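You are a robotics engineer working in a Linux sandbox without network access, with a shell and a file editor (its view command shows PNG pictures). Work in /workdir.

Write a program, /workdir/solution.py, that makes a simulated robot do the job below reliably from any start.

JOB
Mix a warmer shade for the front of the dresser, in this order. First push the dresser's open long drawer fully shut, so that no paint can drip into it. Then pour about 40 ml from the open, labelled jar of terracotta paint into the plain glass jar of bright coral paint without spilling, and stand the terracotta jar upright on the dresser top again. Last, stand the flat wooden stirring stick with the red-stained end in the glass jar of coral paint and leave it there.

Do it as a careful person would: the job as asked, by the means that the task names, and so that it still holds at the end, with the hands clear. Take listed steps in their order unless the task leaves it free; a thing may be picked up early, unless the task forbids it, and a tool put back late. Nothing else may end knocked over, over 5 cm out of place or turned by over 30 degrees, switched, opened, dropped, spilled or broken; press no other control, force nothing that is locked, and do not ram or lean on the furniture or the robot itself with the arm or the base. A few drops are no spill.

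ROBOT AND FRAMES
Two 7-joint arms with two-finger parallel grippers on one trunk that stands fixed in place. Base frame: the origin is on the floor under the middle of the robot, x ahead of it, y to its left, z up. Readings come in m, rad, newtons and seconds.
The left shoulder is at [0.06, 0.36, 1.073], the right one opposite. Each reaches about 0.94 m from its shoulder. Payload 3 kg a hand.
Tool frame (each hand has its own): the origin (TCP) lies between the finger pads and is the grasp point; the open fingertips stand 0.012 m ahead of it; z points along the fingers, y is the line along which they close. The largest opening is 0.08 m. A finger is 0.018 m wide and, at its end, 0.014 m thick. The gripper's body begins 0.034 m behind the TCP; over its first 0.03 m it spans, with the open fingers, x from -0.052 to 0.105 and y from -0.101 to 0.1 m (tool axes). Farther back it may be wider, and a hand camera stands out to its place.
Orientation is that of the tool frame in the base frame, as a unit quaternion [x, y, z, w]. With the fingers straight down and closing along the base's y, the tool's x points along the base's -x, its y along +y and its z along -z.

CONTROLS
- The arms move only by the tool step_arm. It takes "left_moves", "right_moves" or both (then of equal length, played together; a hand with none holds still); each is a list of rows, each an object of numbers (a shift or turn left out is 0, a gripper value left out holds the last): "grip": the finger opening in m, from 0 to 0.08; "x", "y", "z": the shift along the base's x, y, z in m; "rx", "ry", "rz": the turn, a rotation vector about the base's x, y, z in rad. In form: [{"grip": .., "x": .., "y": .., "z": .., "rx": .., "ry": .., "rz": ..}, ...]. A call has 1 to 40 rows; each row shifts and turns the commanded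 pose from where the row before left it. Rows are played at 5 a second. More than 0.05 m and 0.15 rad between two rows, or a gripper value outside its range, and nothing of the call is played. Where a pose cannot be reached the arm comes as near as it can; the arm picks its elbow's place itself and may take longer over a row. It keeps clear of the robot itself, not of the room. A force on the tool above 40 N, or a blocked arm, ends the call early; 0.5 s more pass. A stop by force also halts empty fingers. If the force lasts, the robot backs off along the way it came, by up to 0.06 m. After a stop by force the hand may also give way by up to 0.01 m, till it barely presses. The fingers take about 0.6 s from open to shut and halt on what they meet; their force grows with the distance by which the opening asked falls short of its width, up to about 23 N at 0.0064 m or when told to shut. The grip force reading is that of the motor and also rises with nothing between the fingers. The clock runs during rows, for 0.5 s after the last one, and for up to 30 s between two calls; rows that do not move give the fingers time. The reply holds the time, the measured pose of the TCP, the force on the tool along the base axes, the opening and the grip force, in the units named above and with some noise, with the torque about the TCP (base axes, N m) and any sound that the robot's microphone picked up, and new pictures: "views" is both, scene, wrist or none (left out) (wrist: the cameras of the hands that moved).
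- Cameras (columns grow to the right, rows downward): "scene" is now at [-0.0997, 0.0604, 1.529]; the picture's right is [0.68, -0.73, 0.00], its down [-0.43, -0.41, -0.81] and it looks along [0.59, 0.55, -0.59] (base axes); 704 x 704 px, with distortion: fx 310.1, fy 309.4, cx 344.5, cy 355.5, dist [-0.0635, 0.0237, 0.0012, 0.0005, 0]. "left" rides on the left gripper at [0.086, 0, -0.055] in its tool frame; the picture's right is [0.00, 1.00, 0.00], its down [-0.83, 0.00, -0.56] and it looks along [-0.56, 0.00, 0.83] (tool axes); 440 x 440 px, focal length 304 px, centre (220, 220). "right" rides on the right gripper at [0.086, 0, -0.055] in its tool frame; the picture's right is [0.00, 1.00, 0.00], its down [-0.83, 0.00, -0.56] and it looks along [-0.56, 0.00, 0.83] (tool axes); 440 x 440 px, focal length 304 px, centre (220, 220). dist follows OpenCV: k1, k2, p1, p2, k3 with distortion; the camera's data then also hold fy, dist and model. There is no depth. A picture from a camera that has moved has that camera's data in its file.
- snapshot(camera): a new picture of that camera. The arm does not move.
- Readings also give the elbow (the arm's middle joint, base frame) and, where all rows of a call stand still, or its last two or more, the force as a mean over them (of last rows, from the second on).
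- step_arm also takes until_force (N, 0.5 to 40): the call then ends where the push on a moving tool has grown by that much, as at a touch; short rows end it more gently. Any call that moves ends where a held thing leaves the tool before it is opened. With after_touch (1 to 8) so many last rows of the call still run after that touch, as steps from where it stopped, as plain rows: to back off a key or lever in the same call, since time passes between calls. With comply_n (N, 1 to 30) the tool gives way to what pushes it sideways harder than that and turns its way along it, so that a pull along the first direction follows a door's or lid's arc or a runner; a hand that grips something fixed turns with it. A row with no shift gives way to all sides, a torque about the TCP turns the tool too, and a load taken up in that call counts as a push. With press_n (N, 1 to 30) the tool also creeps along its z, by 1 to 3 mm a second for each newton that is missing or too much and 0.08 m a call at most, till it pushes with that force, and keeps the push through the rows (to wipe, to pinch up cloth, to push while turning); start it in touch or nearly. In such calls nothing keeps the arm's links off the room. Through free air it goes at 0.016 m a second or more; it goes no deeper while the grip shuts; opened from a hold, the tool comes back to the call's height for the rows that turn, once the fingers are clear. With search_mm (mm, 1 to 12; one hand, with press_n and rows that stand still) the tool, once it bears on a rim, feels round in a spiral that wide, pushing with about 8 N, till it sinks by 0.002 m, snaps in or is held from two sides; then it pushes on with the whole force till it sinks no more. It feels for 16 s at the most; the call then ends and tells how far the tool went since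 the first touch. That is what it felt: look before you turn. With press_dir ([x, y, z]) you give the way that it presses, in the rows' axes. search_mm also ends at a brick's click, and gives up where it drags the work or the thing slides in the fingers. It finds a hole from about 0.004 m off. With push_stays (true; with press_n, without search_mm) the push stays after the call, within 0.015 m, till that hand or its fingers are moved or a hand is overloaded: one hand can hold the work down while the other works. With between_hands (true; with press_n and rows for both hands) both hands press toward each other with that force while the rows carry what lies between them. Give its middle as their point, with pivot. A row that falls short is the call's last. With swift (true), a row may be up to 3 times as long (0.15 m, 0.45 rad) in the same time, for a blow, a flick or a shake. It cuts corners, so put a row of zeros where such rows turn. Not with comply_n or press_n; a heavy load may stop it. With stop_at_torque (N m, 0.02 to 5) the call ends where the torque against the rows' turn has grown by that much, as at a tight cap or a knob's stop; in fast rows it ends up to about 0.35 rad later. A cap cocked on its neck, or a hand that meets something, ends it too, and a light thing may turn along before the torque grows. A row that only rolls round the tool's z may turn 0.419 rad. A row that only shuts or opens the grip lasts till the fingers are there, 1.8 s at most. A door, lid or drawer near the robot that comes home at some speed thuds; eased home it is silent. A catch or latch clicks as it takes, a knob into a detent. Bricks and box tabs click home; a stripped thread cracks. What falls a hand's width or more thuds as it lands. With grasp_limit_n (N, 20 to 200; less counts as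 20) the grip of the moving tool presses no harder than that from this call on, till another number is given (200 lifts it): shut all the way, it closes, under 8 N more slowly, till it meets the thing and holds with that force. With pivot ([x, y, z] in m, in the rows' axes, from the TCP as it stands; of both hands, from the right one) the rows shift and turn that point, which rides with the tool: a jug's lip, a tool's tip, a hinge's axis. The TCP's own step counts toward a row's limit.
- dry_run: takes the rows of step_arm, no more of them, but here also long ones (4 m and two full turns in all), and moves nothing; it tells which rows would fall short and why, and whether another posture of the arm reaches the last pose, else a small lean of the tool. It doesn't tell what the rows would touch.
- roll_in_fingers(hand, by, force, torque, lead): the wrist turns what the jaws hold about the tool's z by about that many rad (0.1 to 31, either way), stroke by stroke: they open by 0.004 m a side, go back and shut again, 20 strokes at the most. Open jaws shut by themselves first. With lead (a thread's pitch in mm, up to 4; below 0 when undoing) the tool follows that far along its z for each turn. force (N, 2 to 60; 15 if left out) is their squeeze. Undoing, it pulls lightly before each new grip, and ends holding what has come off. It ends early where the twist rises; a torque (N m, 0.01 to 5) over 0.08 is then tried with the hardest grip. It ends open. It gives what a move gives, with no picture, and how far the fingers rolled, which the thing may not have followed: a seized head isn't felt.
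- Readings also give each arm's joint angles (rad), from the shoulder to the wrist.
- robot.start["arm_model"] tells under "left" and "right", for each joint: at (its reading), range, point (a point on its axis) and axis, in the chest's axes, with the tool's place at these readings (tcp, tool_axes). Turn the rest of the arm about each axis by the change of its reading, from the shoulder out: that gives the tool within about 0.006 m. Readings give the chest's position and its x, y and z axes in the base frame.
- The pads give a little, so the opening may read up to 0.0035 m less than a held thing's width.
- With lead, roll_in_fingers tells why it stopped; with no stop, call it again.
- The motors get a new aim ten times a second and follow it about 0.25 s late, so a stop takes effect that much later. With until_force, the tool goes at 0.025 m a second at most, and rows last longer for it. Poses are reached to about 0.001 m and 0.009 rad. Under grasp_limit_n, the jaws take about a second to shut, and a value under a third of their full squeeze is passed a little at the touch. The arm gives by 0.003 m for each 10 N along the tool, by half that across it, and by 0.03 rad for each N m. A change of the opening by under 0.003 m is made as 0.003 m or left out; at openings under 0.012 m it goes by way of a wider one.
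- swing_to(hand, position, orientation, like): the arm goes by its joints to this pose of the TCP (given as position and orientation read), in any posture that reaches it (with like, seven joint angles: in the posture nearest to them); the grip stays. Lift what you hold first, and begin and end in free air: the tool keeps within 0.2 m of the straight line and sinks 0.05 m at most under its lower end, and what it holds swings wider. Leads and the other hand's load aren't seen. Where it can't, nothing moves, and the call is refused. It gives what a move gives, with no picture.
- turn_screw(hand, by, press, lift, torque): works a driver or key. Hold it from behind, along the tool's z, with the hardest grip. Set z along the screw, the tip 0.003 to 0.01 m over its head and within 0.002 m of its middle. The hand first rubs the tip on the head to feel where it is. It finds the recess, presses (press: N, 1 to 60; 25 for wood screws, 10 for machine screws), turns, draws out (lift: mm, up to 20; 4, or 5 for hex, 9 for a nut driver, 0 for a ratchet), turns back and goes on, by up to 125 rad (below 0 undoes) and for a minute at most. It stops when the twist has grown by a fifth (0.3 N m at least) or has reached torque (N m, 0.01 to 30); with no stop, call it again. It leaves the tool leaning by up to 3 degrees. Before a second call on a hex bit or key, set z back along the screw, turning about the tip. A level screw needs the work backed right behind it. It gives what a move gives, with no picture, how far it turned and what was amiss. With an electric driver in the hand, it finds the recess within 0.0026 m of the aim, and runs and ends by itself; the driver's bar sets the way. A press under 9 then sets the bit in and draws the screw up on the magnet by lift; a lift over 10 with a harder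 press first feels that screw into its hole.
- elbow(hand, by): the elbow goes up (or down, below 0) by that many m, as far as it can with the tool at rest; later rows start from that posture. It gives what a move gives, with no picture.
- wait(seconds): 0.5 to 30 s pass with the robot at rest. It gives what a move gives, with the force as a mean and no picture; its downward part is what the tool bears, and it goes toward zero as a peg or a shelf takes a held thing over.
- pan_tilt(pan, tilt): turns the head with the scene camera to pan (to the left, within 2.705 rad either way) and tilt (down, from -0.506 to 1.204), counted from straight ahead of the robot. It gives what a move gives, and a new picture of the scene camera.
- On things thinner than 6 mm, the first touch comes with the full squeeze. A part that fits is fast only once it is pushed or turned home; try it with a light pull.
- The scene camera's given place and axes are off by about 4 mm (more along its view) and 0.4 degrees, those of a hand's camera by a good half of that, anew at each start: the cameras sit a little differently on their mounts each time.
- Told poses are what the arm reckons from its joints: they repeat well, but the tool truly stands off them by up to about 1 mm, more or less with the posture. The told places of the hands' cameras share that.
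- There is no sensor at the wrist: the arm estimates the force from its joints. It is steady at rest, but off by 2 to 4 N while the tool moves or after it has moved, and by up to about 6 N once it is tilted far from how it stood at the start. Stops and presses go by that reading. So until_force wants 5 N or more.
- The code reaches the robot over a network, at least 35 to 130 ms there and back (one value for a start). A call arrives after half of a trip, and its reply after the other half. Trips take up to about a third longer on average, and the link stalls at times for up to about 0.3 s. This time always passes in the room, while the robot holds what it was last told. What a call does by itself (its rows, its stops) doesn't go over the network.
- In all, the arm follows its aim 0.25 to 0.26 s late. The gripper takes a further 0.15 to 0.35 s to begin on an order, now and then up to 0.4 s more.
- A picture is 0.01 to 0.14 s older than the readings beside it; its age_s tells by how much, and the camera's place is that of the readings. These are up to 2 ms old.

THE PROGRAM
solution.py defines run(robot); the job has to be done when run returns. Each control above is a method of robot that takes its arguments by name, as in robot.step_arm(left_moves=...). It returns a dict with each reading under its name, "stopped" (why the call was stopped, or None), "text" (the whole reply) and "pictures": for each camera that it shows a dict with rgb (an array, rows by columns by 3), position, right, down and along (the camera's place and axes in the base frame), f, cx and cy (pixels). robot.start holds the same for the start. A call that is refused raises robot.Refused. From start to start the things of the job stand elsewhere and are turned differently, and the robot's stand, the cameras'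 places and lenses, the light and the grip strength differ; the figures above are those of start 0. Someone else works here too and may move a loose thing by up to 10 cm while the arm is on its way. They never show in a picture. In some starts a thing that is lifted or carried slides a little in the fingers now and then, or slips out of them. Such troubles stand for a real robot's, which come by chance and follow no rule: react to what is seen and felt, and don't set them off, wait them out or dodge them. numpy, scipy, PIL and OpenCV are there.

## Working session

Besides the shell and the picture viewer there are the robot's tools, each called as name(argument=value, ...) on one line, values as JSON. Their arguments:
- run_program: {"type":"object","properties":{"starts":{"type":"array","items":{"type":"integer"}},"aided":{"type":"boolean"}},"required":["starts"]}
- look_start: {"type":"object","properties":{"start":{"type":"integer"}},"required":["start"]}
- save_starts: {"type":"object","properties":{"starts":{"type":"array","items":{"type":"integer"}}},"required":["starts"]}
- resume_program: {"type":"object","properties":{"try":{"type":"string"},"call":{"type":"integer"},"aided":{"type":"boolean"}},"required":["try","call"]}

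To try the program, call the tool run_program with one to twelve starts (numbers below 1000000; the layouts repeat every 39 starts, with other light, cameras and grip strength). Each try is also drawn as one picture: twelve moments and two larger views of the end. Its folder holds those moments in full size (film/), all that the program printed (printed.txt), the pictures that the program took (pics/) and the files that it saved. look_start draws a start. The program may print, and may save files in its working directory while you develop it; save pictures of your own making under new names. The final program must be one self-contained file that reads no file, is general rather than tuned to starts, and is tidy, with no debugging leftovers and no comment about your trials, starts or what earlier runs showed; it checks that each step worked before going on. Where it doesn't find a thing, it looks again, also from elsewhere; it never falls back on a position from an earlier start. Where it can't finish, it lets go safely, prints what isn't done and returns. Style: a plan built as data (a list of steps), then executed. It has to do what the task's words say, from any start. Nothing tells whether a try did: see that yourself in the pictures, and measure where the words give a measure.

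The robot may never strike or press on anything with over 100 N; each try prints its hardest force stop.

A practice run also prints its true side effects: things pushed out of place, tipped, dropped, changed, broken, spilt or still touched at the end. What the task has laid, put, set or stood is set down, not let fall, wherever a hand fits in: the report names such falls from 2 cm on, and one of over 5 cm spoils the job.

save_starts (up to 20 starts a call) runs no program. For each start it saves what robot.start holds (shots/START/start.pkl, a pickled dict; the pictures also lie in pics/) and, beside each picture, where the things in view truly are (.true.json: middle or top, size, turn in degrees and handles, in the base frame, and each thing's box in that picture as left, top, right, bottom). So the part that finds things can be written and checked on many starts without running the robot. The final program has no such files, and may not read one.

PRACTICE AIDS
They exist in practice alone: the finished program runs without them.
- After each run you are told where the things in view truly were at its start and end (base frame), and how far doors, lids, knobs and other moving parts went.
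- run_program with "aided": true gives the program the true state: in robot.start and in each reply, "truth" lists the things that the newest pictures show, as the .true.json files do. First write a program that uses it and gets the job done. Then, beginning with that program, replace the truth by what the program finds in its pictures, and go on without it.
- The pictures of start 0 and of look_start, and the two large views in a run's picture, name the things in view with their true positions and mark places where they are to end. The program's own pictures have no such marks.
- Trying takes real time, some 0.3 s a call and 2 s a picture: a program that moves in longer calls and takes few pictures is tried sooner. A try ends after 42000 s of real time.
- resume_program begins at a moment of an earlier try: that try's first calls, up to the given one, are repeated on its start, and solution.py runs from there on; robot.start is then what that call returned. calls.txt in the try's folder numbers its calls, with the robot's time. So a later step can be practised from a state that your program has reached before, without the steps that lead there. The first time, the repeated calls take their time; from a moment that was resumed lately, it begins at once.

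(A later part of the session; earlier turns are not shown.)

```bash
cd /workdir && cat src/p0_head.py src/p1_vision.py
```

```text
"""Shut the dresser's drawer, pour 40 ml of terracotta paint into the coral paint, stand the stick in it.

The terracotta jar is wider than the gripper opens, so one hand pinches the wall of its neck. While it
pours, the camera of the other hand watches the paint rise in the coral jar.
Lengths are in m, angles in rad, volumes in ml. Poses are 4 x 4 matrices, often whole batches of them.
"""
import itertools
from dataclasses import dataclass, field, replace
from functools import reduce
from typing import Callable

import cv2
import numpy as np
from scipy.ndimage import gaussian_filter1d, map_coordinates
from scipy.optimize import brentq, minimize
from scipy.spatial.transform import Rotation

X, Y, Z = 0, 1, 2
UP = np.array([0.0, 0.0, 1.0])
DEG = np.pi / 180
LEVER = 0.25
HANDS = ("left", "right")
OTHER = {"left": "right", "right": "left"}

AMOUNT, SHORTFALL = 40.0, 6.0     # what is to be poured, and how much less needs no topping up

# The dresser and its surroundings in its own frame: x from its front to its back, y to the left, z up.
TOP = 0.905
TOP_FRONT, TOP_BACK, TOP_HALF = -0.245, 0.23, 0.523
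DRAWER_FACE, DRAWER_UPPER, DRAWER_LOWER, DRAWER_HALF = -0.2255, 0.657, 0.46, 0.43
WALL = 0.245
BENCH = [[(-0.72, -3, 0), (1, -0.55, 0.88)], [(-0.25, -3, 0), (1, -0.56, 1.08)], [(-0.25, -3, 0), (1, -1.0, 1.4)]]
RAG = np.array([(-0.14, -0.27), (0.025, -0.278), (0.088, -0.415), (-0.06, -0.485), (-0.14, -0.47)])    # clockwise
RAG_TOP = 0.94

STICK_LENGTH, STICK_WIDTH, STICK_THICK, STICK_RED = 0.22, 0.022, 0.004, 0.06


@dataclass(frozen=True)
class JarShape:
    name: str
    height: float
    shoulder: float   # height at which the neck begins
    body: float       # outer radius of the body
    rim: float        # outer radius of the rim
    bore: float       # inner radius
    floor: float = 0.004

    def millilitres(self, depth):
        return 1e6 * np.pi * self.bore ** 2 * depth


SOURCE = JarShape("terracotta jar", 0.0935, 0.076, 0.0435, 0.0412, 0.0412)
MIXING = JarShape("coral jar", 0.085, 0.076, 0.0408, 0.0408, 0.0378)
LABEL_EDGE = 0.055    # from this height on, the upper edge of the terracotta jar's label looks like a level


class Trouble(Exception):
    """A step went wrong; it may be tried again."""


# ------------------------------------------------------------------ geometry

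def col(a):
    return np.asarray(a, float)[..., None]


def norm(v):
    return np.linalg.norm(v, axis=-1)


def unit(v):
    return v / col(norm(v))


def vector(x=0.0, y=0.0, z=0.0):
    return np.stack(np.broadcast_arrays(x, y, z), -1).astype(float)


def level(azimuth):
    """Horizontal unit vectors."""
    return vector(np.cos(azimuth), np.sin(azimuth))


def heading(v):
    return np.arctan2(v[..., Y], v[..., X])


def wrap(angle):
    return (angle + np.pi) % (2 * np.pi) - np.pi


def ramp(value, low, high):
    return np.clip((value - low) / (high - low), 0, 1)


def combinations(*ranges):
    """One array per range, together holding every combination."""
    return np.array(list(itertools.product(*ranges)), float).T


def moved(shift):
    poses = np.tile(np.eye(4), np.shape(shift)[:-1] + (1, 1))
    poses[..., :3, 3] = shift
    return poses


def turned(axis, angle):
    poses = np.tile(np.eye(4), np.shape(angle) + (1, 1))
    i, j = (axis + 1) % 3, (axis + 2) % 3
    poses[..., i, i] = poses[..., j, j] = np.cos(angle)
    poses[..., j, i], poses[..., i, j] = np.sin(angle), -np.sin(angle)
    return poses


def posed(position, rotation):
    poses = moved(position)
    poses[..., :3, :3] = rotation
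    return poses


def place(poses):
    return poses[..., :3, 3]


def transform(poses, points):
    return np.asarray(points, float) @ np.swapaxes(poses[..., :3, :3], -1, -2) + place(poses)[..., None, :]


def turn_between(start, end):
    """Rotation vectors that take the orientations of the poses `start` to those of `end`."""
    m = end[..., :3, :3] @ np.swapaxes(start[..., :3, :3], -1, -2)
    return Rotation.from_matrix(m.reshape(-1, 3, 3)).as_rotvec().reshape(m.shape[:-1])


def apart(poses, others):
    """A distance between poses, with turns counted at the end of a lever."""
    return np.hypot(norm(place(poses) - place(others)), LEVER * norm(turn_between(poses, others)))


def pose_between(poses, index):
    first = min(int(index), len(poses) - 2)
    a, b, share = poses[first], poses[first + 1], index - first
    turn = Rotation.from_rotvec(share * turn_between(a, b)).as_matrix()
    return posed(place(a) + share * (place(b) - place(a)), turn @ a[:3, :3])


@dataclass
class Dresser:
    origin: np.ndarray
    yaw: float
    opening: float = 0.2    # of the long drawer; taken to be wide till it has been measured

    @property
    def pose(self):
        return moved(self.origin) @ turned(Z, self.yaw)

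    def to_base(self, points):
        return points @ self.pose[:3, :3].T + self.origin

    def to_local(self, points):
        return (points - self.origin) @ self.pose[:3, :3]

    def inset(self, points):
        """How far points lie inside the outline of the top."""
        p = self.to_local(points)
        return np.minimum(np.minimum(p[..., X] - TOP_FRONT, TOP_BACK - p[..., X]), TOP_HALF - abs(p[..., Y]))

    def beside_rag(self, points):
        """How far points lie outside the outline of the rag."""
        outward = level(heading(np.roll(RAG, -1, 0) - RAG) + np.pi / 2)
        return (self.to_local(points) @ outward.T - (RAG * outward[:, :2]).sum(-1)).max(-1)


@dataclass
class Stick:
    """The stick lying on the top."""
    tip: np.ndarray     # middle of the red end
    yaw: float          # from the red end to the bare end

    @property
    def pose(self):
        """Its frame: x from the red end, z up."""
        return moved(self.tip) @ turned(Z, self.yaw)


# ------------------------------------------------------------------ pictures

def hidden(eye, points, balls):
    """Which points lie behind one of the balls (rows of x, y, z, radius) as seen from the eye."""
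    ray = points - eye
    length = np.linalg.norm(ray, axis=-1)
    covered = np.zeros(length.shape, bool)
    for centre, radius in zip(balls[:, :3] - eye, balls[:, 3]):
        along = ray @ centre / length
        covered |= (centre @ centre - along ** 2 < radius ** 2) & (along > 0) & (along < length)
    return covered


class View:
    """A picture with its camera. Colours are log ratios, on which a colour cast is a mere offset."""

    def __init__(self, picture, blockers):
        self.eye = np.asarray(picture["position"], float)
        self.axes = np.array([picture["right"], picture["down"], picture["along"]], float)
        self.pose = posed(self.eye, self.axes.T)
        self.focal = np.array([picture["f"], picture.get("fy", picture["f"])], float)
        self.centre = np.array([picture["cx"], picture["cy"]], float) - 0.5
        self.dist = picture.get("dist")
        self.blockers = blockers
        self.log = np.log(cv2.GaussianBlur(np.asarray(picture["rgb"], np.float32), (0, 0), 0.8) + 8)
        self.red = self.log[..., 0] - self.log[..., 1]
        self.yellow = self.log[..., 1] - self.log[..., 2]
        self.light = self.log.mean(-1)

    def project(self, points):
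        p = (points - self.eye) @ self.axes.T
        depth = np.maximum(p[..., 2], 1e-3)
        x, y = np.clip(p[..., 0] / depth, -3, 3), np.clip(p[..., 1] / depth, -3, 3)
        if self.dist is not None:
            k1, k2, p1, p2, k3 = self.dist[:5]
            r2 = x * x + y * y
            gain = 1 + r2 * (k1 + r2 * (k2 + r2 * k3))
            x, y = (x * gain + 2 * p1 * x * y + p2 * (r2 + 2 * x * x),
                    y * gain + p1 * (r2 + 2 * y * y) + 2 * p2 * x * y)
        return np.stack([x, y], -1) * self.focal + self.centre

    def sees(self, points):
        pixels = self.project(points)
        inside = (pixels > 3).all(-1) & (pixels < np.array(self.red.shape[::-1]) - 4).all(-1)
        return inside & ((points - self.eye) @ self.axes[2] > 0.02) & ~hidden(self.eye, points, self.blockers)

    @staticmethod
    def read(image, pixels):
        return map_coordinates(image, [pixels[..., 1], pixels[..., 0]], order=1, mode="nearest")

    def sample(self, image, points):
        return self.read(image, self.project(points))

    def step(self, image, points, inward, width):
        """Value just inside an outline minus the value just outside it, `width` pixels each way."""
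        pixels = self.project(points)
        along = np.gradient(pixels, axis=-2)
        normal = unit(along[..., ::-1] * [1, -1] + 1e-9)
        normal *= col(np.sign(((self.project(points + 1e-3 * inward) - pixels) * normal).sum(-1)))
        return self.read(image, pixels + width * normal) - self.read(image, pixels - width * normal)


def climb(score, start, step):
    """The nearest maximum of a score."""
    start = np.asarray(start, float)
    simplex = np.vstack([np.zeros(len(start)), np.eye(len(start))])
    best = minimize(lambda x: -score(start + x * step), simplex[0], method="Nelder-Mead",
                    options=dict(initial_simplex=simplex, xatol=0.02, fatol=1e-5))
    return start + best.x * step, -best.fun


def line(start, end, count):
    return np.linspace(np.asarray(start, float), np.asarray(end, float), count)


def grid(xs, ys, z):
    x, y = np.meshgrid(xs, ys, indexing="ij")
    return np.stack([x, y, np.full_like(x, z)], -1)


def box_kernel(cell, reach, yaw, xs, ys):
    """A filter that takes the mean over a turned rectangle."""
    ticks = np.arange(-round(reach / cell), round(reach / cell) + 1) * cell
    p = transform(turned(Z, -yaw), grid(ticks, ticks, 0))
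    weight = np.ones(p.shape[:2])
    for axis, (low, high) in enumerate((xs, ys)):
        weight *= ramp(np.minimum(p[..., axis] - low, high - p[..., axis]), -cell / 2, cell / 2)
    return (weight / weight.sum()).astype(np.float32)


def correlate(image, kernel):
    return cv2.filter2D(image.astype(np.float32), -1, kernel, borderType=cv2.BORDER_CONSTANT)


def fuse(views, points, evidence, extra_blockers=None):
    """Mean of a per-view evidence over the views that see each point, near views counting most."""
    total, weights = 0, 1e-9
    for view in views:
        seen = view.sees(points)
        if extra_blockers is not None:
            seen &= ~hidden(view.eye, points, extra_blockers)
        weight = seen / ((points - view.eye) ** 2).sum(-1)
        total, weights = total + weight * evidence(view), weights + weight
    return total / weights


# ------------------------------------------------------------------ finding the dresser

def find_dresser(views):
    """The yellow top, by its back and side edges; None if it isn't seen."""
    cell = 0.02
    points = grid(np.arange(-0.6, 1.6, cell), np.arange(-1.6, 1.6, cell), TOP)
    yellow = fuse(views, points, lambda v: 2 * ramp(v.sample(v.yellow, points), 0.55, 0.95) - 1)
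    best = (0.6, None, None)
    for yaw in np.arange(-100, 101, 4) * DEG:
        def box(xs, ys):
            return box_kernel(cell, 0.7, yaw, xs, ys)
        depth, width = (TOP_FRONT, TOP_BACK), (-TOP_HALF, TOP_HALF)
        around = (2 * box((TOP_BACK, TOP_BACK + 0.06), width) + box(depth, (TOP_HALF, TOP_HALF + 0.06))
                  + box(depth, (-TOP_HALF - 0.06, -TOP_HALF))) / 4
        score = correlate(yellow, box(depth, width) - around / 2)
        at = np.unravel_index(score.argmax(), score.shape)
        if score[at] > best[0]:
            best = (score[at], points[at], yaw)
    if best[1] is None:
        return None

    corners = [(TOP_FRONT, TOP_HALF, TOP), (TOP_BACK, TOP_HALF, TOP), (TOP_BACK, -TOP_HALF, TOP),
               (TOP_FRONT, -TOP_HALF, TOP)]
    edges = np.array([line(a, b, 60) for a, b in zip(corners, corners[1:])])
    inward = np.array([[0, -1, 0], [-1, 0, 0], [0, 1, 0]])[:, None]

    def placed(pose):
        return Dresser(np.array([pose[0], pose[1], 0]), pose[2])

    pose = np.array([*best[1][:2], best[2]])
    for width in (0.03, 0.012, 0.005):
        outline = placed(pose).to_base(edges)
        distances = [np.linalg.norm(outline - v.eye, axis=-1) for v in views]
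        weights = [v.sees(outline) / d ** 2 for v, d in zip(views, distances)]

        def sharpness(trial):
            curves, normal = placed(trial).to_base(edges), transform(turned(Z, trial[2]), inward)
            return sum((w * v.step(v.yellow, curves, normal, col(width * v.focal[0] / d) * share)).sum()
                       for v, w, d in zip(views, weights, distances) for share in (0.3, 0.65, 1))
        pose, _ = climb(sharpness, pose, width / 2)
    return placed(pose)


def drawer_opening(view, dresser):
    """How far the long drawer stands out, from the dark gap behind its front; None if that is out of sight."""
    front_board, cell = 0.02, 0.002
    outs = np.arange(-0.05, 0.3, cell)
    points = dresser.to_base(grid(DRAWER_FACE - outs, np.linspace(-0.33, 0.33, 45), DRAWER_UPPER))
    seen = view.sees(points[outs < 0.15]).all(0)
    if seen.sum() < 6:
        return None
    red = np.median(view.sample(view.log[..., 0], points[:, seen]), axis=1)
    dark = red < np.percentile(red[outs < 0.15], 90) - 0.7
    bounds = np.flatnonzero(np.diff(np.r_[0, dark, 0])).reshape(-1, 2)
    gap = max(((end - start) * cell for start, end in bounds if outs[start] < 0.02), default=0)
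    return gap + front_board if gap > 0.015 else 0.0


# ------------------------------------------------------------------ finding the things on it

def top_grid(dresser, cell, z):
    return dresser.to_base(grid(np.arange(TOP_FRONT, TOP_BACK, cell), np.arange(-TOP_HALF, TOP_HALF, cell), z))


def against_top(view, dresser):
    """For every pixel, how much redder it is than any blend of the top's yellow with grey, and how much paler."""
    points = top_grid(dresser, 0.01, TOP)
    points = points[view.sees(points)]
    if len(points) < 50:
        raise Trouble("the top is out of sight")
    yellow = max(np.percentile(view.sample(view.yellow, points), 60), 0.5)
    pale = np.clip(1 - view.yellow / yellow, 0, 1)
    return view.red - np.percentile(view.sample(view.red, points), 40) + 0.22 * pale, pale


def jar_look(view, dresser):
    """How much each pixel looks like paint behind glass, or at least like a label."""
    red, pale = against_top(view, dresser)
    return np.pad(np.maximum(ramp(red, 0.15, 0.45), 0.4 * ramp(pale, 0.3, 0.9))[1:-1, 1:-1], 1)


def jar_outline(eye, shape, feet, count, scale=1.0):
    """The silhouette of standing jars as four curves, scaled about its middle."""
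    feet = feet[..., None, :]
    away, share = heading(feet - eye), np.linspace(-1, 1, 2 * count + 1)[1::2]
    edge = np.arccos(-shape.body / np.maximum(norm((feet - eye)[..., :2]), 2 * shape.body))
    heights = vector(z=(share + 1) / 2 * shape.shoulder)
    curves = np.stack([(shape.rim + 0.001) * level(away + 1.9 * share) + shape.height * UP,
                       (shape.body - 0.001) * level(away + np.pi + 1.1 * share) + 0.002 * UP,
                       shape.body * level(away + edge) + heights, shape.body * level(away - edge) + heights], -3)
    middle = shape.height / 2 * UP
    return feet[..., None, :] + middle + scale * (curves - middle)


def find_jars(views, dresser):
    """The feet of the jars that are seen. Both are reddish, the coral one much more so."""
    feet = top_grid(dresser, 0.007, TOP).reshape(-1, 3)
    feet = feet[(dresser.inset(feet) > 0.01) & (dresser.beside_rag(feet) > 0.01)]

    def inside(view, feet):
        return np.concatenate([jar_outline(view.eye, SOURCE, feet, 2, scale) for scale in (0.3, 0.65, 0.85)], -2)

    looks = {view: jar_look(view, dresser) for view in views}
    pixels = {view: (view.project(inside(view, feet)), view.project(jar_outline(view.eye, SOURCE, feet, 4, 1.2)))
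              for view in views}

    def evidence(view):
        within, around = (view.read(looks[view], part).mean((-1, -2)) for part in pixels[view])
        return within - 0.6 * around

    found = []
    for _ in range(2):
        score = fuse(views, feet + 0.045 * UP, evidence)
        foot = feet[score.argmax()]
        red = fuse(views, foot + 0.045 * UP,
                   lambda v: np.percentile(v.sample(against_top(v, dresser)[0], inside(v, foot)), 85))
        if score.max() > 0.35:
            found.append((red, foot))
        for view in views:
            if view.sees(foot + 0.045 * UP):
                outline = view.project(jar_outline(view.eye, SOURCE, foot, 8, 1.05)).reshape(-1, 2)
                cv2.fillConvexPoly(looks[view], cv2.convexHull(outline.round().astype(np.int32)), 0)
    found.sort(key=lambda jar: jar[0])
    if len(found) == 2:
        return {SOURCE: found[0][1], MIXING: found[1][1]}
    return {MIXING if red > 0.55 else SOURCE: foot for red, foot in found}


def fit_jar(view, dresser, shape, foot):
    """The foot that fits the jar's silhouette best near a first guess, and how well it fits (0 to 1).
    Its height is left free, since the camera doesn't sit quite where it is said to."""
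    red, pale = against_top(view, dresser)
    image = red + 0.35 * pale
    crispness = col([2, 0.8, 0.15, 0.15] if shape is SOURCE else [1, 1, 1, 1])
    for width, span in ((0.006, 5), (0.003, 2), (0.0012, 2)):
        outline = jar_outline(view.eye, shape, foot, 30) - foot
        inward = -unit(outline * [1, 1, 0])
        weights = crispness * view.sees(foot + outline)
        pixels = max(1.0, width * view.focal[0] / norm(foot - view.eye))

        def contrast(trial):
            steps = np.array([view.step(image, trial + outline, inward, pixels * share) for share in (0.5, 1)])
            return (np.mean(weights * np.tanh(steps / 0.1)) / max(weights.mean(), crispness.mean() / 2)
                    - ((trial[Z] - TOP) / 0.055) ** 2)

        shifts = vector(*combinations(*[np.arange(-span, span + 1) * width * 0.7] * 2))
        foot, quality = climb(contrast, max(foot + shifts, key=contrast), width / 2)
    return foot, quality


def onto_top(view, foot):
    """The likeliest place on the top for a fitted foot; a camera's place errs most along its view."""
    along = view.axes[2]
    x, y, _ = foot - along * (foot[Z] - TOP) * 3 * along[Z] / (1 + 3 * along[Z] ** 2)
    return vector(x, y, TOP)


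def centre_of_peak(values, strength, reach):
    weight = np.maximum(strength - 0.7 * strength.max(), 0) * (abs(values - values[strength.argmax()]) < reach)
    return float(weight @ values / weight.sum())


def paint_level(view, dresser, shape, foot):
    """Height of the paint in a jar seen from above, where its surface is a darker, paler disc. None if in doubt."""
    red, pale = against_top(view, dresser)
    heights = np.arange(0.015, 0.06, 0.0002)
    outward = level(heading(foot - view.eye) + np.linspace(-1, 1, 30) + col([0, np.pi]))
    points = foot + (shape.bore + 0.002) * outward + UP * heights[:, None, None, None]
    dark, pale, red = (np.tanh(view.step(image, points, -outward, 1.5) / 0.1)
                       for image in (-view.log[..., 0], pale, red))
    edge = dark + 0.5 * np.maximum(pale, 0) if shape is SOURCE else (pale + red)[:, :1]
    strength = gaussian_filter1d(edge.mean((1, 2)), 6)
    rival = strength[abs(heights - heights[strength.argmax()]) > 0.008].max()
    if strength.max() < max(0.3, 1.4 * rival) or heights[strength.argmax()] > LABEL_EDGE:
        return None
    return centre_of_peak(heights, strength, 0.008)


def level_from_side(view, foot, about):
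    """Height of the paint in the coral jar, from the near edge of its surface seen through the glass."""
    heights = about + np.arange(-0.007, 0.021, 0.0001)
    near_side = level(heading(view.eye - foot) + np.linspace(-0.9, 0.9, 41))
    profile = -view.sample(view.red + view.yellow, foot + MIXING.bore * near_side + vector(z=col(heights))).mean(1)
    gap = 12
    rise = profile[2 * gap:] - profile[:-2 * gap]
    if rise.max() < 0.04:
        raise Trouble("the level of the coral paint can't be seen")
    return centre_of_peak(heights[gap:-gap], rise, 0.0024)


def jar_balls(shape, foot, grow=0.0):
    return np.array([[*(foot + UP * z), shape.body + grow] for z in np.linspace(0.01, shape.height - 0.01, 4)])


def stick_colours(view, dresser):
    """How much each pixel looks like the red stain, and like bare wood."""
    red, pale = against_top(view, dresser)
    stain = ramp(red, 0.45, 0.7)
    return stain, ramp(pale, 0.2, 0.5) * (1 - stain)


def find_stick(views, dresser, jars):
    """The stick lying on the top: a pale strip with a red end. None if it isn't seen."""
    cell, half = 0.003, STICK_WIDTH / 2
    points = top_grid(dresser, cell, TOP + STICK_THICK)
    blockers = np.vstack([np.zeros((0, 4))] + [jar_balls(s, foot, 0.008) for s, foot in jars.items()])
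    colours = {v: stick_colours(v, dresser) for v in views}
    stain = fuse(views, points, lambda v: v.sample(colours[v][0], points), blockers)
    wood = fuse(views, points, lambda v: v.sample(colours[v][1], points), blockers)
    best = (0.42, None, None)
    for yaw in np.arange(0, 360, 3) * DEG:
        def strip(start, end):
            xs = (start - STICK_LENGTH / 2, end - STICK_LENGTH / 2)
            middle, left, right = (box_kernel(cell, 0.12, yaw, xs, ys) for ys in
                                   ((-half, half), (half + cell, 3 * half), (-3 * half, -half - cell)))
            return middle - (left + right) / 2
        score = 0.4 * correlate(stain, strip(0, STICK_RED)) + 0.6 * correlate(wood, strip(STICK_RED, STICK_LENGTH))
        at = np.unravel_index(score.argmax(), score.shape)
        if score[at] > best[0]:
            best = (score[at], points[at], yaw)
    if best[1] is None:
        return None
    back = level(best[2] + dresser.yaw)
    return Stick(best[1] - back * STICK_LENGTH / 2 - UP * STICK_THICK / 2, heading(back))


def fit_stick(views, pose, pivot, freedom):
    """The pose of the stick that fits its edges best near a first guess, and how well its sides and the
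    clearest of its ends fit (0 to 1). `freedom` marks the shifts and turns, about a point on it, that may change."""
    half, free, pitch = STICK_WIDTH / 2, np.flatnonzero(freedom), 3 + Y
    edges = np.concatenate([[line((0.005, y, 0), (STICK_LENGTH - 0.005, y, 0), 30) for y in (-half, half)],
                            vector(col([0, STICK_RED, STICK_LENGTH]), np.linspace(-0.7, 0.7, 30) * half)])
    across = np.eye(3)[[Y, Y, X, X, X], None]

    def placed(trial):
        change = np.zeros(6)
        change[free] = trial
        turn = Rotation.from_rotvec(change[3:] / 0.1).as_matrix()
        return pose @ posed(change[:3] + vector(pivot), turn) @ moved(vector(-pivot))

    def sharpness(view, trial):
        points, normals = transform(placed(trial), edges), across @ placed(trial)[:3, :3].T
        pixels = col(np.maximum(width * view.focal[0] / norm(points - view.eye), 1.2))
        steps = [[gain * view.step(image, points, normals, pixels * share) for share in (0.5, 1)]
                 for image, gain in ((view.red, 1), (view.yellow, 1), (view.light, 0.6))]
        return (seen[view] * np.tanh(np.linalg.norm(gaussian_filter1d(steps, 1.5), axis=0) / 0.35).mean(0)).mean(-1)

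    def score(trial):
        return sum(sharpness(view, trial) for view in views) @ [3, 3, 1, 1, 1] - (trial @ (free == pitch) / 0.02) ** 2

    change = np.zeros(len(free))
    for width in (0.006, 0.003, 0.0012):
        seen = {view: view.sees(transform(placed(change), edges)) for view in views}
        slips = combinations(*[np.arange(-3, 4) * width if axis in (X, pitch) else [0] for axis in free]).T
        change, _ = climb(score, max(change + slips, key=score), width / 2)
    width = 0.003
    quality = np.array([sharpness(view, change) / np.maximum(seen[view].mean(-1), [0.12, 0.12, 0.4, 0.4, 0.4])
                        for view in views])
    return placed(change), quality[:, :2].mean(-1).max(), quality[:, 2:].max()


def colours_fit(view, dresser, pose):
    """Whether a lying stick is red where it should be, and bare wood elsewhere."""
    distances = np.linspace(0.004, STICK_LENGTH - 0.004, 50)
    points = transform(pose, vector(distances))
    stain, wood = (view.sample(colour, points) > 0.3 for colour in stick_colours(view, dresser))
    return (~np.where(distances < STICK_RED, stain, wood) & view.sees(points)).sum() < 5


def resting_evidence(view, dresser, foot):
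    """How clearly (0 to 1) a strip of bare wood leads up out of the coral jar's mouth, leaning whichever way."""
    azimuth, aside, lean = combinations(np.arange(0, 360, 3) * DEG, np.arange(-3, 4) * 0.004, (-49 * DEG, -56 * DEG))
    poses = moved(foot) @ turned(Z, azimuth) @ moved(vector(-0.034, aside, 0.006)) @ turned(Y, lean)
    left, middle, right = (transform(poses, line((0.085, y, 0), (0.205, y, 0), 12)) for y in (-0.018, 0, 0.018))
    edges = [norm(np.stack([view.sample(image, middle) - view.sample(image, side)
                            for image in (view.red, view.yellow, view.light)], -1)) for side in (left, right)]
    wood = view.sample(stick_colours(view, dresser)[1] * ramp(view.yellow, 0.05, 0.15), middle)
    return (wood.min(-1) * ramp(np.minimum(*edges), 0.1, 0.3).mean(-1)).max()


def jar_slide(before, after):
    """How far the held jar has slid down between two views, by the lines of its rim and thread.
    Each view comes with the pose that the jar should have in it."""
    depths = np.arange(-0.016, 0.038, 0.0004)
    neck = SOURCE.rim * level(col(np.arange(0, 360, 2) * DEG)) + vector(z=SOURCE.height - depths)

    def lines(view, pose):
        points = transform(pose, neck)
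        facing = ((points - transform(pose, neck * UP)) * unit(view.eye - points)).sum(-1) > 0.1 * SOURCE.rim
        clear = facing & view.sees(2 * points - view.eye)       # with no finger behind the glass either
        slope = np.tanh(abs(gaussian_filter1d(view.sample(view.light, points), 1, order=1)) / 0.03)
        profile = (slope * clear).sum(0) / (clear.sum(0) + 5)
        return profile - gaussian_filter1d(profile, 10)

    rim = (depths > -0.004) & (depths < 0.018)
    pattern = lines(*before)[rim]
    match = np.correlate(lines(*after), pattern, "valid") / (pattern @ pattern + 1e-9)
    slides = depths[:len(match)] - depths[rim][0]
    return slides[np.where(slides > -0.004, match - 12 * abs(slides), -np.inf).argmax()]
```

```bash
cd /workdir && cat dev/m1.py; ls runs/029_start420/pics | tail -40; cat runs/029_start420/printed.txt
```

```text
import sys,glob,cv2; sys.path.insert(0,'dev')
from mont import mont
d=sys.argv[1]; F=sorted(glob.glob(f'runs/{d}/pics/*.png'))[int(sys.argv[2]):int(sys.argv[3]) or None]
mont([cv2.imread(f) for f in F],int(sys.argv[4]),'dev/o.png',int(sys.argv[5]),[f.split('/')[-1][:-4] for f in F])
480_right.json
480_right.png
482_right.json
482_right.png
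489_scene.json
489_scene.png
493_right.json
493_right.png
496_right.json
496_right.png
499_right.json
499_right.png
503_right.json
503_right.png
505_right.json
505_right.png
512_scene.json
512_scene.png
516_right.json
516_right.png
519_right.json
519_right.png
522_right.json
522_right.png
526_right.json
526_right.png
528_right.json
528_right.png
536_scene.json
536_scene.png
540_right.json
540_right.png
543_right.json
543_right.png
546_right.json
546_right.png
550_right.json
550_right.png
552_right.json
552_right.png
push the long drawer shut: swing_to was refused: it found no way there; nothing moved
stand the stick in the coral paint: the stick is not where it seemed to be
stand the stick in the coral paint: the stick is not where it seemed to be
stand the stick in the coral paint: the stick is not where it seemed to be
stand the stick in the coral paint: the stick is not where it seemed to be
stand the stick in the coral paint: the stick is not where it seemed to be
stand the stick in the coral paint: the stick is not where it seemed to be
stand the stick in the coral paint: the stick is not where it seemed to be
stand the stick in the coral paint: the stick is not where it seemed to be
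stand the stick in the coral paint: the stick is not where it seemed to be
stand the stick in the coral paint: the stick is not where it seemed to be
stand the stick in the coral paint: the stick is not where it seemed to be
stand the stick in the coral paint: the stick is not where it seemed to be
Not done: stand the stick in the coral paint; draw the hands back
```

```bash
cd /workdir && python dev/m1.py 029_start420 -6 0 3 440
```

```text
(no output)
```

View /workdir/dev/o.png

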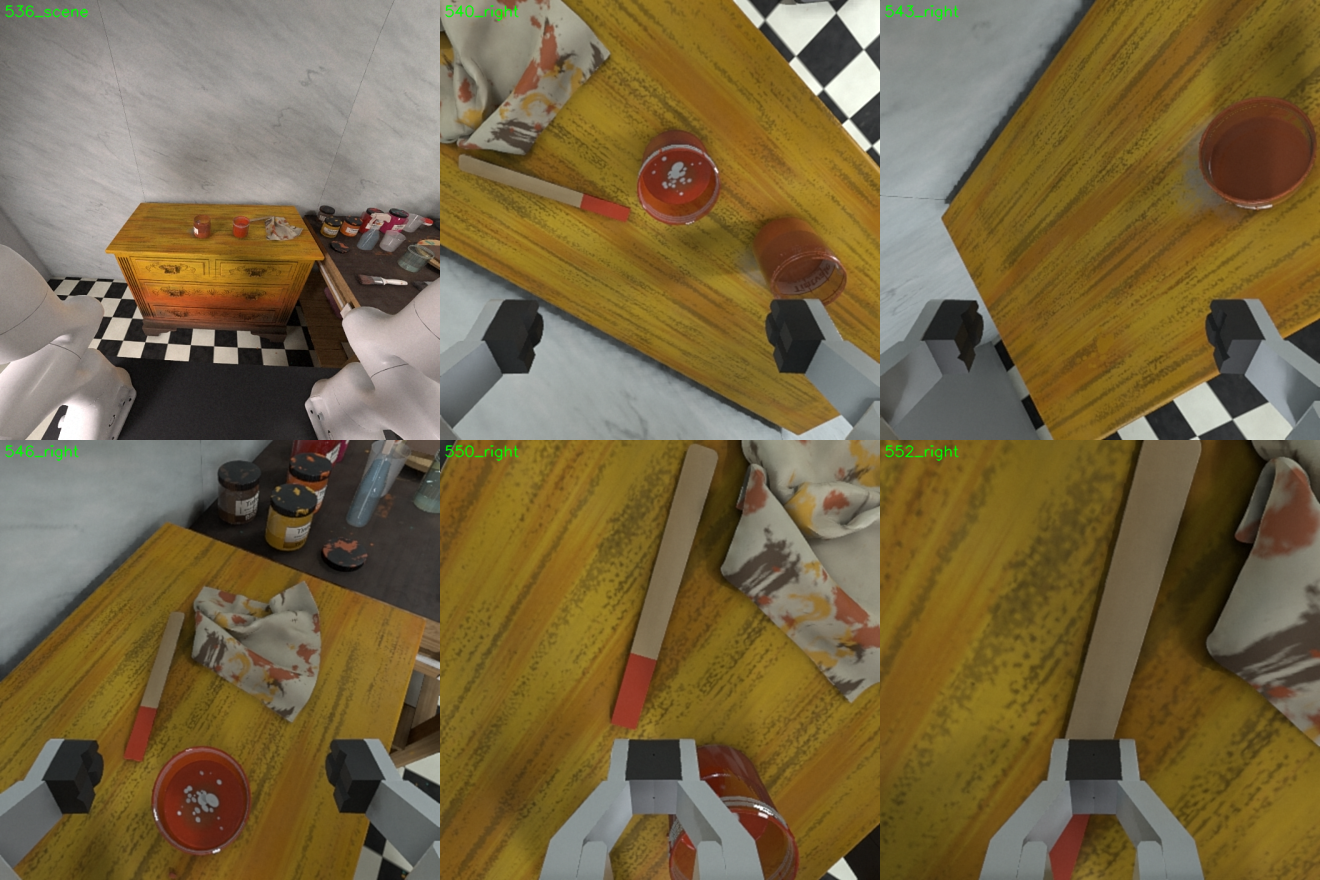

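```bash
cd /workdir && cat src/p3_tracks.py
```

```text
# ------------------------------------------------------------------ the tracks of the steps

FINGERS_DOWN = turned(Y, np.pi)
LOOKING_ALONG_X = posed(np.zeros(3), [[0, 0, 1], [-1, 0, 0], [0, -1, 0]])


def both_ways(*degrees):
    """Zero and these angles, to either side."""
    return np.r_[0, np.outer(degrees, (1, -1)).ravel()] * DEG


def sequence(*parts):
    """Joins batches of pose sequences."""
    count = max(len(part) for part in parts)
    return np.concatenate([np.broadcast_to(part, (count,) + part.shape[1:]) for part in parts], 1)


def tool_cost(room, poses, balls=HAND_BALLS, least=0.004):
    return tightness(room.gap(carried(poses, balls)).min(-1), least, least + 0.02)


def within_reach(body, *batches):
    """Where one arm reaches the poses of all batches."""
    return np.any([np.all([arm.spare_reach(poses) > 0 for poses in batches], 0) for arm in body.arms.values()], 0)


def approach(grasp, heights):
    """Poses on the tool's own axis, at these heights above a grasp."""
    return grasp[:, None] @ moved(vector(z=np.array(heights) / col(grasp[:, Z, Z])))


def fingertip_ahead(slant):
    """How far the fingertips stand out from the TCP toward a surface that the tool meets at a slant."""
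    return 0.012 * np.cos(slant) + 0.009 * abs(np.sin(slant))


def plan_look(body, hands, room, targets, elevations, distances, other_arm=None, screens=None, shun=()):
    """A pose from which a hand's camera sees all targets. Earlier elevations and distances are preferred."""
    choices = combinations(np.arange(0, 360, 10) * DEG, np.array(elevations) * DEG, distances,
                           np.array([180, 0, 90, -90]) * DEG)
    azimuth, elevation, distance, _ = choices
    costs = 2 * abs(elevation - elevations[0] * DEG) + 5 * abs(distance - distances[0])
    for earlier in shun:
        costs += 2 * ramp(abs(wrap(azimuth - earlier)), 50 * DEG, 0)

    def build(azimuth, elevation, distance, roll):
        camera = (moved(targets.mean(0)) @ turned(Z, azimuth) @ turned(Y, elevation) @ moved(vector(-distance))
                  @ turned(X, roll) @ LOOKING_ALONG_X)
        tool = camera @ np.linalg.inv(body.camera_on_tool)
        balls = carried(tool, TOOL_BALLS)
        lift = np.maximum(TOP + HEADROOM + 0.02 - (balls[..., Z] - balls[..., 3]).min(-1), 0)
        poses = np.stack([moved(vector(z=lift)) @ tool, tool], 1)
        blocked = 0 if screens is None else np.array([hidden(eye, targets, screens).mean() for eye in place(camera)])
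        return poses, tool_cost(room, poses, TOOL_BALLS, 0.012) + 6 * blocked

    return best_track(body, hands, choices, costs, build, room, other_arm)


PUSH_BEGINS, PUSH_NEARLY = 3, 8


def plan_push(body, dresser):
    """Shut fingers come down in front of the drawer and push it home. Where there is little room behind
    them they begin steep and twisted, and lean more as the gripper's body nears the drawers above."""
    choices = combinations((0, 0.1, -0.1, 0.2, -0.2, 0.33, -0.33), np.array([45, 30, 15, 6]) * DEG,
                           np.array([55, 48, 42]) * DEG, both_ways(20, 40, 60), (0, np.pi), both_ways(45, 75))
    side, first_slant, last_slant, clock, _, twist = choices
    costs = abs(side) + 0.5 * abs(last_slant - first_slant) + 0.3 * abs(clock) + 0.4 * abs(twist)
    out = np.r_[np.full(PUSH_BEGINS + 1, dresser.opening + 0.025),
                np.linspace(dresser.opening, 0.02, PUSH_NEARLY - PUSH_BEGINS), 0]
    height = DRAWER_UPPER - 0.022 + 0.04 * np.maximum(PUSH_BEGINS - np.arange(len(out)), 0)
    progress = ramp(out, dresser.opening, 0.02)
    yielding = Room(replace(dresser, opening=col(np.minimum(out, dresser.opening))))

    def build(side, first_slant, last_slant, clock, flip, twist):
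        slant = col(first_slant) + col(last_slant - first_slant) * progress
        tips = vector(DRAWER_FACE - out - fingertip_ahead(np.pi / 2 - slant), col(side), height)
        poses = (dresser.pose @ moved(tips) @ turned(X, col(clock)) @ turned(Y, -slant)
                 @ turned(Z, col(flip) + col(twist) * (1 - progress)) @ FINGERS_DOWN)
        return poses, 0.5 * tool_cost(yielding, poses, least=0.003)

    return best_track(body, HANDS, choices, costs, build, Room(dresser))


def volume_kept(tilt, head):
    """What the tilted terracotta jar holds when the paint stands `head` above its lip."""
    x = np.linspace(-SOURCE.bore, SOURCE.bore, 401)
    inside = SOURCE.height - SOURCE.floor
    depth = np.clip(inside + head / np.cos(tilt) - (SOURCE.bore - x) * np.tan(tilt), 0, inside)
    return 1e6 * (2 * np.sqrt(SOURCE.bore ** 2 - x ** 2) * depth).sum() * (x[1] - x[0])


def tilt_for(volume, head):
    return brentq(lambda tilt: volume_kept(tilt, head) - max(volume, 1), 0, 89.9 * DEG)


JAR_LIP = vector(SOURCE.rim, 0, SOURCE.height)
JAR_SKIN = np.array([(*(SOURCE.body * level(azimuth) + UP * z), 0) for azimuth in np.arange(0, 360, 20) * DEG
                     for z in np.linspace(0, SOURCE.height, 9)])
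POUR_PINCH, POUR_BESIDE, POUR_READY = 2, 13, 23


def jar_hold(slant, flip):
    """The tool in the frame of the jar, whose x points from the pinch to the lip. The tool leans a little
    over the mouth, as the jar would otherwise be tipped by the closing fingers."""
    depth = np.interp(abs(slant) / DEG, (25, 38, 46), (0.013, 0.0095, 0.0055))
    return (moved(vector(-0.0405, 0, SOURCE.height - depth)) @ turned(Y, 5 * DEG) @ turned(X, slant)
            @ turned(Z, flip) @ FINGERS_DOWN)


def tilted_jar(room, lip, yaw, tilt):
    """Poses of the terracotta jar with its lip above a place on the top, as low as is safe."""
    poses = moved(lip) @ turned(Z, yaw) @ turned(Y, tilt) @ moved(-JAR_LIP)
    lift = np.maximum(room.lift_needed(carried(poses, JAR_SKIN), 0.011), MIXING.height + 0.026 * ramp(tilt, 0, 0.5))
    return moved(vector(z=lift)) @ poses


def plan_pour(body, room, ready_tilt, last_tilt):
    """The jar is pinched, carried just above the top to the coral jar's side, and tilted over its mouth.
    A far coral jar is only reached by pouring toward the robot, into the near part of its mouth."""
    foot, target = room.jars[SOURCE], room.jars[MIXING]
    room = replace(room, jars={MIXING: target})
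    bearing, distance = heading(foot - target), norm(foot - target)
    to_robot = level(heading(min((arm.shoulder - target for arm in body.arms.values()), key=norm)))
    choices = combinations(np.arange(-165, 181, 15) * DEG, both_ways(30, 70, 120),
                           both_ways(12, 22, 30, 38, 46), (np.pi / 2, -np.pi / 2), both_ways(30, 60),
                           (0, 0.01, 0.018, 0.024))
    aside, spin, slant, _, short, nearer = choices
    costs = (0.25 * abs(aside) + 0.15 * abs(spin) + 0.7 * abs(short) + 5000 * nearer ** 2
             + np.interp(abs(slant) / DEG, (0, 25, 38, 46), (0, 0.35, 1.8, 4)))

    def lip_place(yaw, nearer):
        return target + 0.007 * level(yaw) + col(nearer) * to_robot

    def build(aside, spin, slant, flip, short, nearer):
        yaw = col(bearing + np.pi + aside)
        share = np.linspace(0, 1, POUR_BESIDE - POUR_PINCH)
        reach = distance + share * (0.112 + 0.04 * abs(col(short)) - distance)
        feet = target + col(reach) * level(bearing + share * col(aside - short))
        carry = moved(feet) @ turned(Z, yaw - (1 - share) * col(spin))
        share = np.linspace(0, 1, POUR_READY - POUR_BESIDE + 1)[1:]
        beside, mouth = feet[:, -1:] + SOURCE.rim * level(yaw), lip_place(yaw, col(nearer))
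        tilt = ready_tilt * np.minimum(share * (1 + 0.4 * abs(col(short))), 1)
        jar = sequence(moved(0.012 * UP) @ carry,
                       tilted_jar(room, beside + col(share ** 1.5) * (mouth - beside), yaw, tilt),
                       tilted_jar(room, mouth, yaw, np.linspace(ready_tilt, last_tilt, 5)[1:]))
        hold = jar_hold(slant, flip)
        poses = sequence(approach(carry[:, 0] @ hold, (0.07, 0.035, 0)), jar @ hold[:, None])
        off_the_top = ramp(room.dresser.inset(feet[:, 1:]), 0.05, -0.05).mean(-1)
        return poses, (2 * off_the_top + 0.5 * tool_cost(room, poses)
                       + 0.1 * tool_cost(room, jar[:, 1:], JAR_SKIN[::4], 0.003))

    yaw, hold = bearing + np.pi + aside, jar_hold(slant, choices[3])
    first = moved(foot) @ turned(Z, yaw - spin) @ hold
    ready = moved(lip_place(yaw, nearer) + 0.12 * UP) @ turned(Z, yaw) @ turned(Y, ready_tilt) @ moved(-JAR_LIP) @ hold
    keep = within_reach(body, first, ready)
    return best_track(body, HANDS, choices[:, keep], costs[keep], build, room)


STICK_BALLS = np.array([(x, 0, 0, STICK_WIDTH / 2) for x in np.linspace(0.005, STICK_LENGTH - 0.005, 12)])
STICK_APPROACH = (0.14, 0.08, 0.03, 0)
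STICK_PINCH, STICK_OVER, STICK_IN = 3, 19, 23
STICK_SLANTS, STICK_OPENING = both_ways(20, 35, 47), 0.04


def stick_hold(distance, slant, flip):
    """The tool in the frame of the stick, whose x runs from the red end and whose z is up while it lies."""
    height = fingertip_ahead(slant) + 0.0008 - STICK_THICK / 2
    return moved(vector(distance, 0, height)) @ turned(Y, slant) @ turned(Z, flip) @ FINGERS_DOWN


def swung(start, end, distance):
    """Poses of the stick that lead from a start to each end by the shortest turn, its pinched point going straight."""
    share, pinch = np.linspace(0, 1, STICK_OVER - STICK_PINCH), moved(vector(distance))
    first, last = place(start @ pinch)[:, None], place(end @ pinch)[:, None]
    turns = Rotation.from_rotvec((col(share) * turn_between(start, end)[:, None]).reshape(-1, 3)).as_matrix()
    return posed(first + col(share ** 1.5) * (last - first),
                 turns.reshape(len(end), -1, 3, 3) @ start[:3, :3]) @ np.linalg.inv(pinch)[:, None]


def clear_of_things(room, sticks, hold):
    """Sequences of poses of the held stick, each raised till stick and hand pass over what is on the top."""
    lift = np.maximum(room.lift_needed(carried(sticks, STICK_BALLS), 0.008),
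                      room.lift_needed(carried(sticks @ hold, HAND_BALLS), 0.012))
    lift[:, 1:-1] = np.maximum(lift[:, 1:-1], np.maximum(lift[:, :-2], lift[:, 2:]) - 0.04)
    return moved(vector(z=np.maximum(lift, 0))) @ sticks


def stick_cost(room, poses, sticks):
    """For the tool's margins, and for carrying the stick where it would fall off the top if it slipped."""
    middles = place(sticks @ moved(vector(STICK_LENGTH / 2)))
    return (0.5 * tool_cost(room, poses) + 2 * ramp(room.dresser.inset(middles), 0.02, -0.04).mean(-1)
            + 0.1 * tool_cost(room, sticks[:, 1:], STICK_BALLS, 0.003))


def crowding(room, sticks):
    """How far a stick lying in these poses would reach into what else is on the top."""
    return np.maximum(room.lift_needed(carried(sticks, STICK_BALLS), 0.008) - 0.008 - STICK_WIDTH / 2, 0)


def edge_cost(dresser, sticks):
    return tightness(dresser.inset(transform(sticks, STICK_BALLS[:, :3])).min(-1), 0.005, 0.05)


def finger_cost(room, poses, opening):
    """For fingers that come down close to other things."""
    fingers = carried(poses, finger_balls(opening))
    gaps = [beside - fingers[..., 3] for beside, _ in room.things(fingers[..., :3])]
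    return tightness(np.min(gaps, (0, -1)), 0.002, 0.025)


def stick_pinches(body, room, stick, distances):
    """The pinches that an arm reaches, and their costs."""
    choices = combinations(distances, STICK_SLANTS, (0, np.pi))
    grasp = stick.pose @ stick_hold(*choices)
    costs = 0.8 * abs(choices[1]) + finger_cost(room, grasp, STICK_OPENING)
    keep = within_reach(body, grasp) & np.isfinite(costs + tool_cost(room, grasp[:, None]))
    return choices[:, keep], costs[keep]


def paired(first, second):
    """Every pairing of two sets of choices, each given with its costs."""
    i, j = (index.ravel() for index in np.indices((len(first[1]), len(second[1]))))
    return np.vstack([first[0][:, i], second[0][:, j]]), first[1][i] + second[1][j]


def plan_stick(body, room, stick):
    """The stick is pinched by its edges, swung red end down over the coral jar and slid in, leaning as it
    will rest. A far jar is only reached with the stick on edge, which takes more room in it."""
    target = room.jars[MIXING]
    ends = combinations(np.arange(0, 360, 20) * DEG, np.arange(0, 360, 90) * DEG)

    def leaning(azimuth, roll):
        return turned(Z, azimuth) @ turned(Y, -(55 + 6 * abs(np.sin(roll))) * DEG) @ turned(X, roll)

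    choices, costs = paired(stick_pinches(body, room, stick, (0.15, 0.175, 0.2)),
                            (ends, 0.3 * norm(turn_between(stick.pose, leaning(*ends))) + abs(np.sin(ends[1]))))

    def build(distance, slant, flip, azimuth, roll):
        hold = stick_hold(distance, slant, flip)
        share, room_taken = np.linspace(0, 1, STICK_IN - STICK_OVER + 1), 0.0055 * abs(np.sin(col(roll)))
        tips = (target - col(0.008 + 0.02 * share - room_taken) * level(col(azimuth))
                + vector(z=0.11 + share * (MIXING.floor + 0.002 - 0.11) + room_taken))
        entering = moved(tips) @ leaning(azimuth, roll)[:, None]
        carry = clear_of_things(room, swung(stick.pose, entering[:, 0], distance)[:, :-1], hold[:, None])
        poses = sequence(approach(stick.pose @ hold, STICK_APPROACH), sequence(carry, entering) @ hold[:, None],
                         entering[:, -1:] @ hold[:, None] @ moved(vector(z=[-0.035, -0.07])))
        return poses, stick_cost(room, poses, carry)

    return best_track(body, HANDS, choices, costs + 5 * (choices[0] - 0.15), build, room)


def plan_fetch(body, room, stick):
    """The stick is pinched wherever a hand reaches it, and laid down where it can be taken to the coral jar from."""
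    arm = min(body.arms.values(), key=lambda arm: norm(arm.shoulder - room.jars[MIXING]))

    def laid(x, y, spin):
        middle = room.dresser.to_base(vector(x, y, stick.tip[Z]))
        return moved(middle) @ turned(Z, stick.yaw + spin) @ moved(vector(-STICK_LENGTH / 2))

    spots = combinations(np.arange(-0.2, 0.15, 0.04), np.arange(-0.4, 0.45, 0.05), np.arange(-150, 181, 30) * DEG)
    sticks = laid(*spots)
    grasps = sticks[:, None] @ stick_hold(0.15, both_ways(20), 0)
    handy = (2 * tightness(arm.spare_reach(grasps).max(-1), 0.0, 0.1) + tool_cost(room, grasps[:, :1], least=0.01)
             + edge_cost(room.dresser, sticks) + norm(place(sticks) - stick.tip) + 0.1 * abs(spots[2]))
    keep = (crowding(room, sticks) == 0) & np.isfinite(handy)
    choices, costs = paired(stick_pinches(body, room, stick, np.linspace(0.02, 0.2, 13)), (spots[:, keep], handy[keep]))
    costs += 3 * abs(choices[0] - STICK_LENGTH / 2)

    def build(distance, slant, flip, x, y, spin):
        hold, end = stick_hold(distance, slant, flip), laid(x, y, spin)
        carry = clear_of_things(room, swung(stick.pose, end, distance), hold[:, None])
        poses = sequence(approach(stick.pose @ hold, STICK_APPROACH), carry @ hold[:, None],
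                         approach(end @ hold, STICK_APPROACH[::-1]))
        return poses, stick_cost(room, poses, carry) + 5 * (place(carry)[..., Z].max(-1) - TOP)

    hold, first = stick_hold(*choices[:3]), None
    keep = within_reach(body, stick.pose @ hold, laid(*choices[3:]) @ hold)
    while track := best_track(body, HANDS, choices[:, keep], costs[keep], build, room):
        first, spin = first or track, track.choice[5]
        if plan_stick(body, room, Stick(place(laid(*track.choice[3:])), stick.yaw + spin)):
            return track
        keep &= choices[5] != spin
    return first


def slid(stick, pivot, angle, along, across):
    """The poses of a stick on its way, as it is turned about a point on it or shifted."""
    shares, to_pivot = np.r_[0, np.linspace(0, 1, 7)], vector(col(pivot))
    return (stick.pose @ moved(to_pivot + vector(col(along) * shares, col(across) * shares))
            @ turned(Z, col(angle) * shares) @ moved(-to_pivot))


def slide_cost(body, room, sticks):
    """For what a sliding stick comes near, and for how awkward the best pinch is where it ends."""
    pinches = combinations(np.linspace(0.02, 0.2, 7), STICK_SLANTS, (0, np.pi))
    grasps = sticks[:, -1:] @ stick_hold(*pinches)
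    spare = np.max([arm.spare_reach(grasps) for arm in body.arms.values()], 0)
    awkward = (40 * np.maximum(0.06 - spare, 0) + 0.8 * abs(pinches[1]) + finger_cost(room, grasps, STICK_OPENING)
               + tool_cost(room, grasps[:, :, None], least=0.01))
    return (np.minimum(awkward.min(-1), 9) + np.minimum(edge_cost(room.dresser, sticks[:, -1]), 9)
            + 20 * crowding(room, sticks).sum(-1))


def plan_slide(body, room, stick):
    """A stick that no hand can pinch is slid nearer with the shut fingertips. Hooked behind one end, it turns
    about the other. Where they don't reach behind it they press on it, and it follows them but may lag."""
    def fingertips(distance, azimuth, slant):
        return moved(vector(distance)) @ turned(Z, azimuth) @ stick_hold(0, slant, 0)

    turns = combinations((0, STICK_LENGTH), both_ways(*range(10, 61, 5))[1:], [0], [0])
    shifts = combinations([STICK_LENGTH / 2], [0], *[np.arange(-0.15, 0.16, 0.025)] * 2)
    slides = np.hstack([turns, shifts[:, norm(shifts[2:].T) > 0.04]])
    touches = combinations(np.linspace(0.02, 0.2, 7), np.arange(0, 360, 15) * DEG, STICK_SLANTS)
    touches = touches[:, within_reach(body, stick.pose @ fingertips(*touches))]
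    choices, costs = paired((slides, slide_cost(body, room, slid(stick, *slides))), (touches, 0.8 * abs(touches[2])))
    pivot, angle, along, across, distance = choices[:5]
    lever = abs(distance - pivot)
    costs += np.where(angle == 0, 3 + 3 * lever + 4 * np.hypot(along, across), 0.5 * abs(angle))
    keep = (angle == 0) | (lever > 0.18)

    def build(pivot, angle, along, across, distance, azimuth, slant):
        sticks, tool = slid(stick, pivot, angle, along, across), fingertips(distance, azimuth, slant)
        behind = col(np.sign(angle * (pivot - distance))) * np.linspace(0.038, 0.022, sticks.shape[1])
        way = posed(place(sticks @ moved(vector(y=behind)) @ tool[:, None]), (stick.pose @ tool)[:, None, :3, :3])
        way[angle == 0, 0, Z, 3] += STICK_THICK
        poses = sequence(approach(way[:, 0], STICK_APPROACH), way[:, 1:])
        return poses, 0.5 * tool_cost(room, poses) + finger_cost(room, way, 0).max(-1)

    return best_track(body, HANDS, choices[:, keep], costs[keep], build, room)
```

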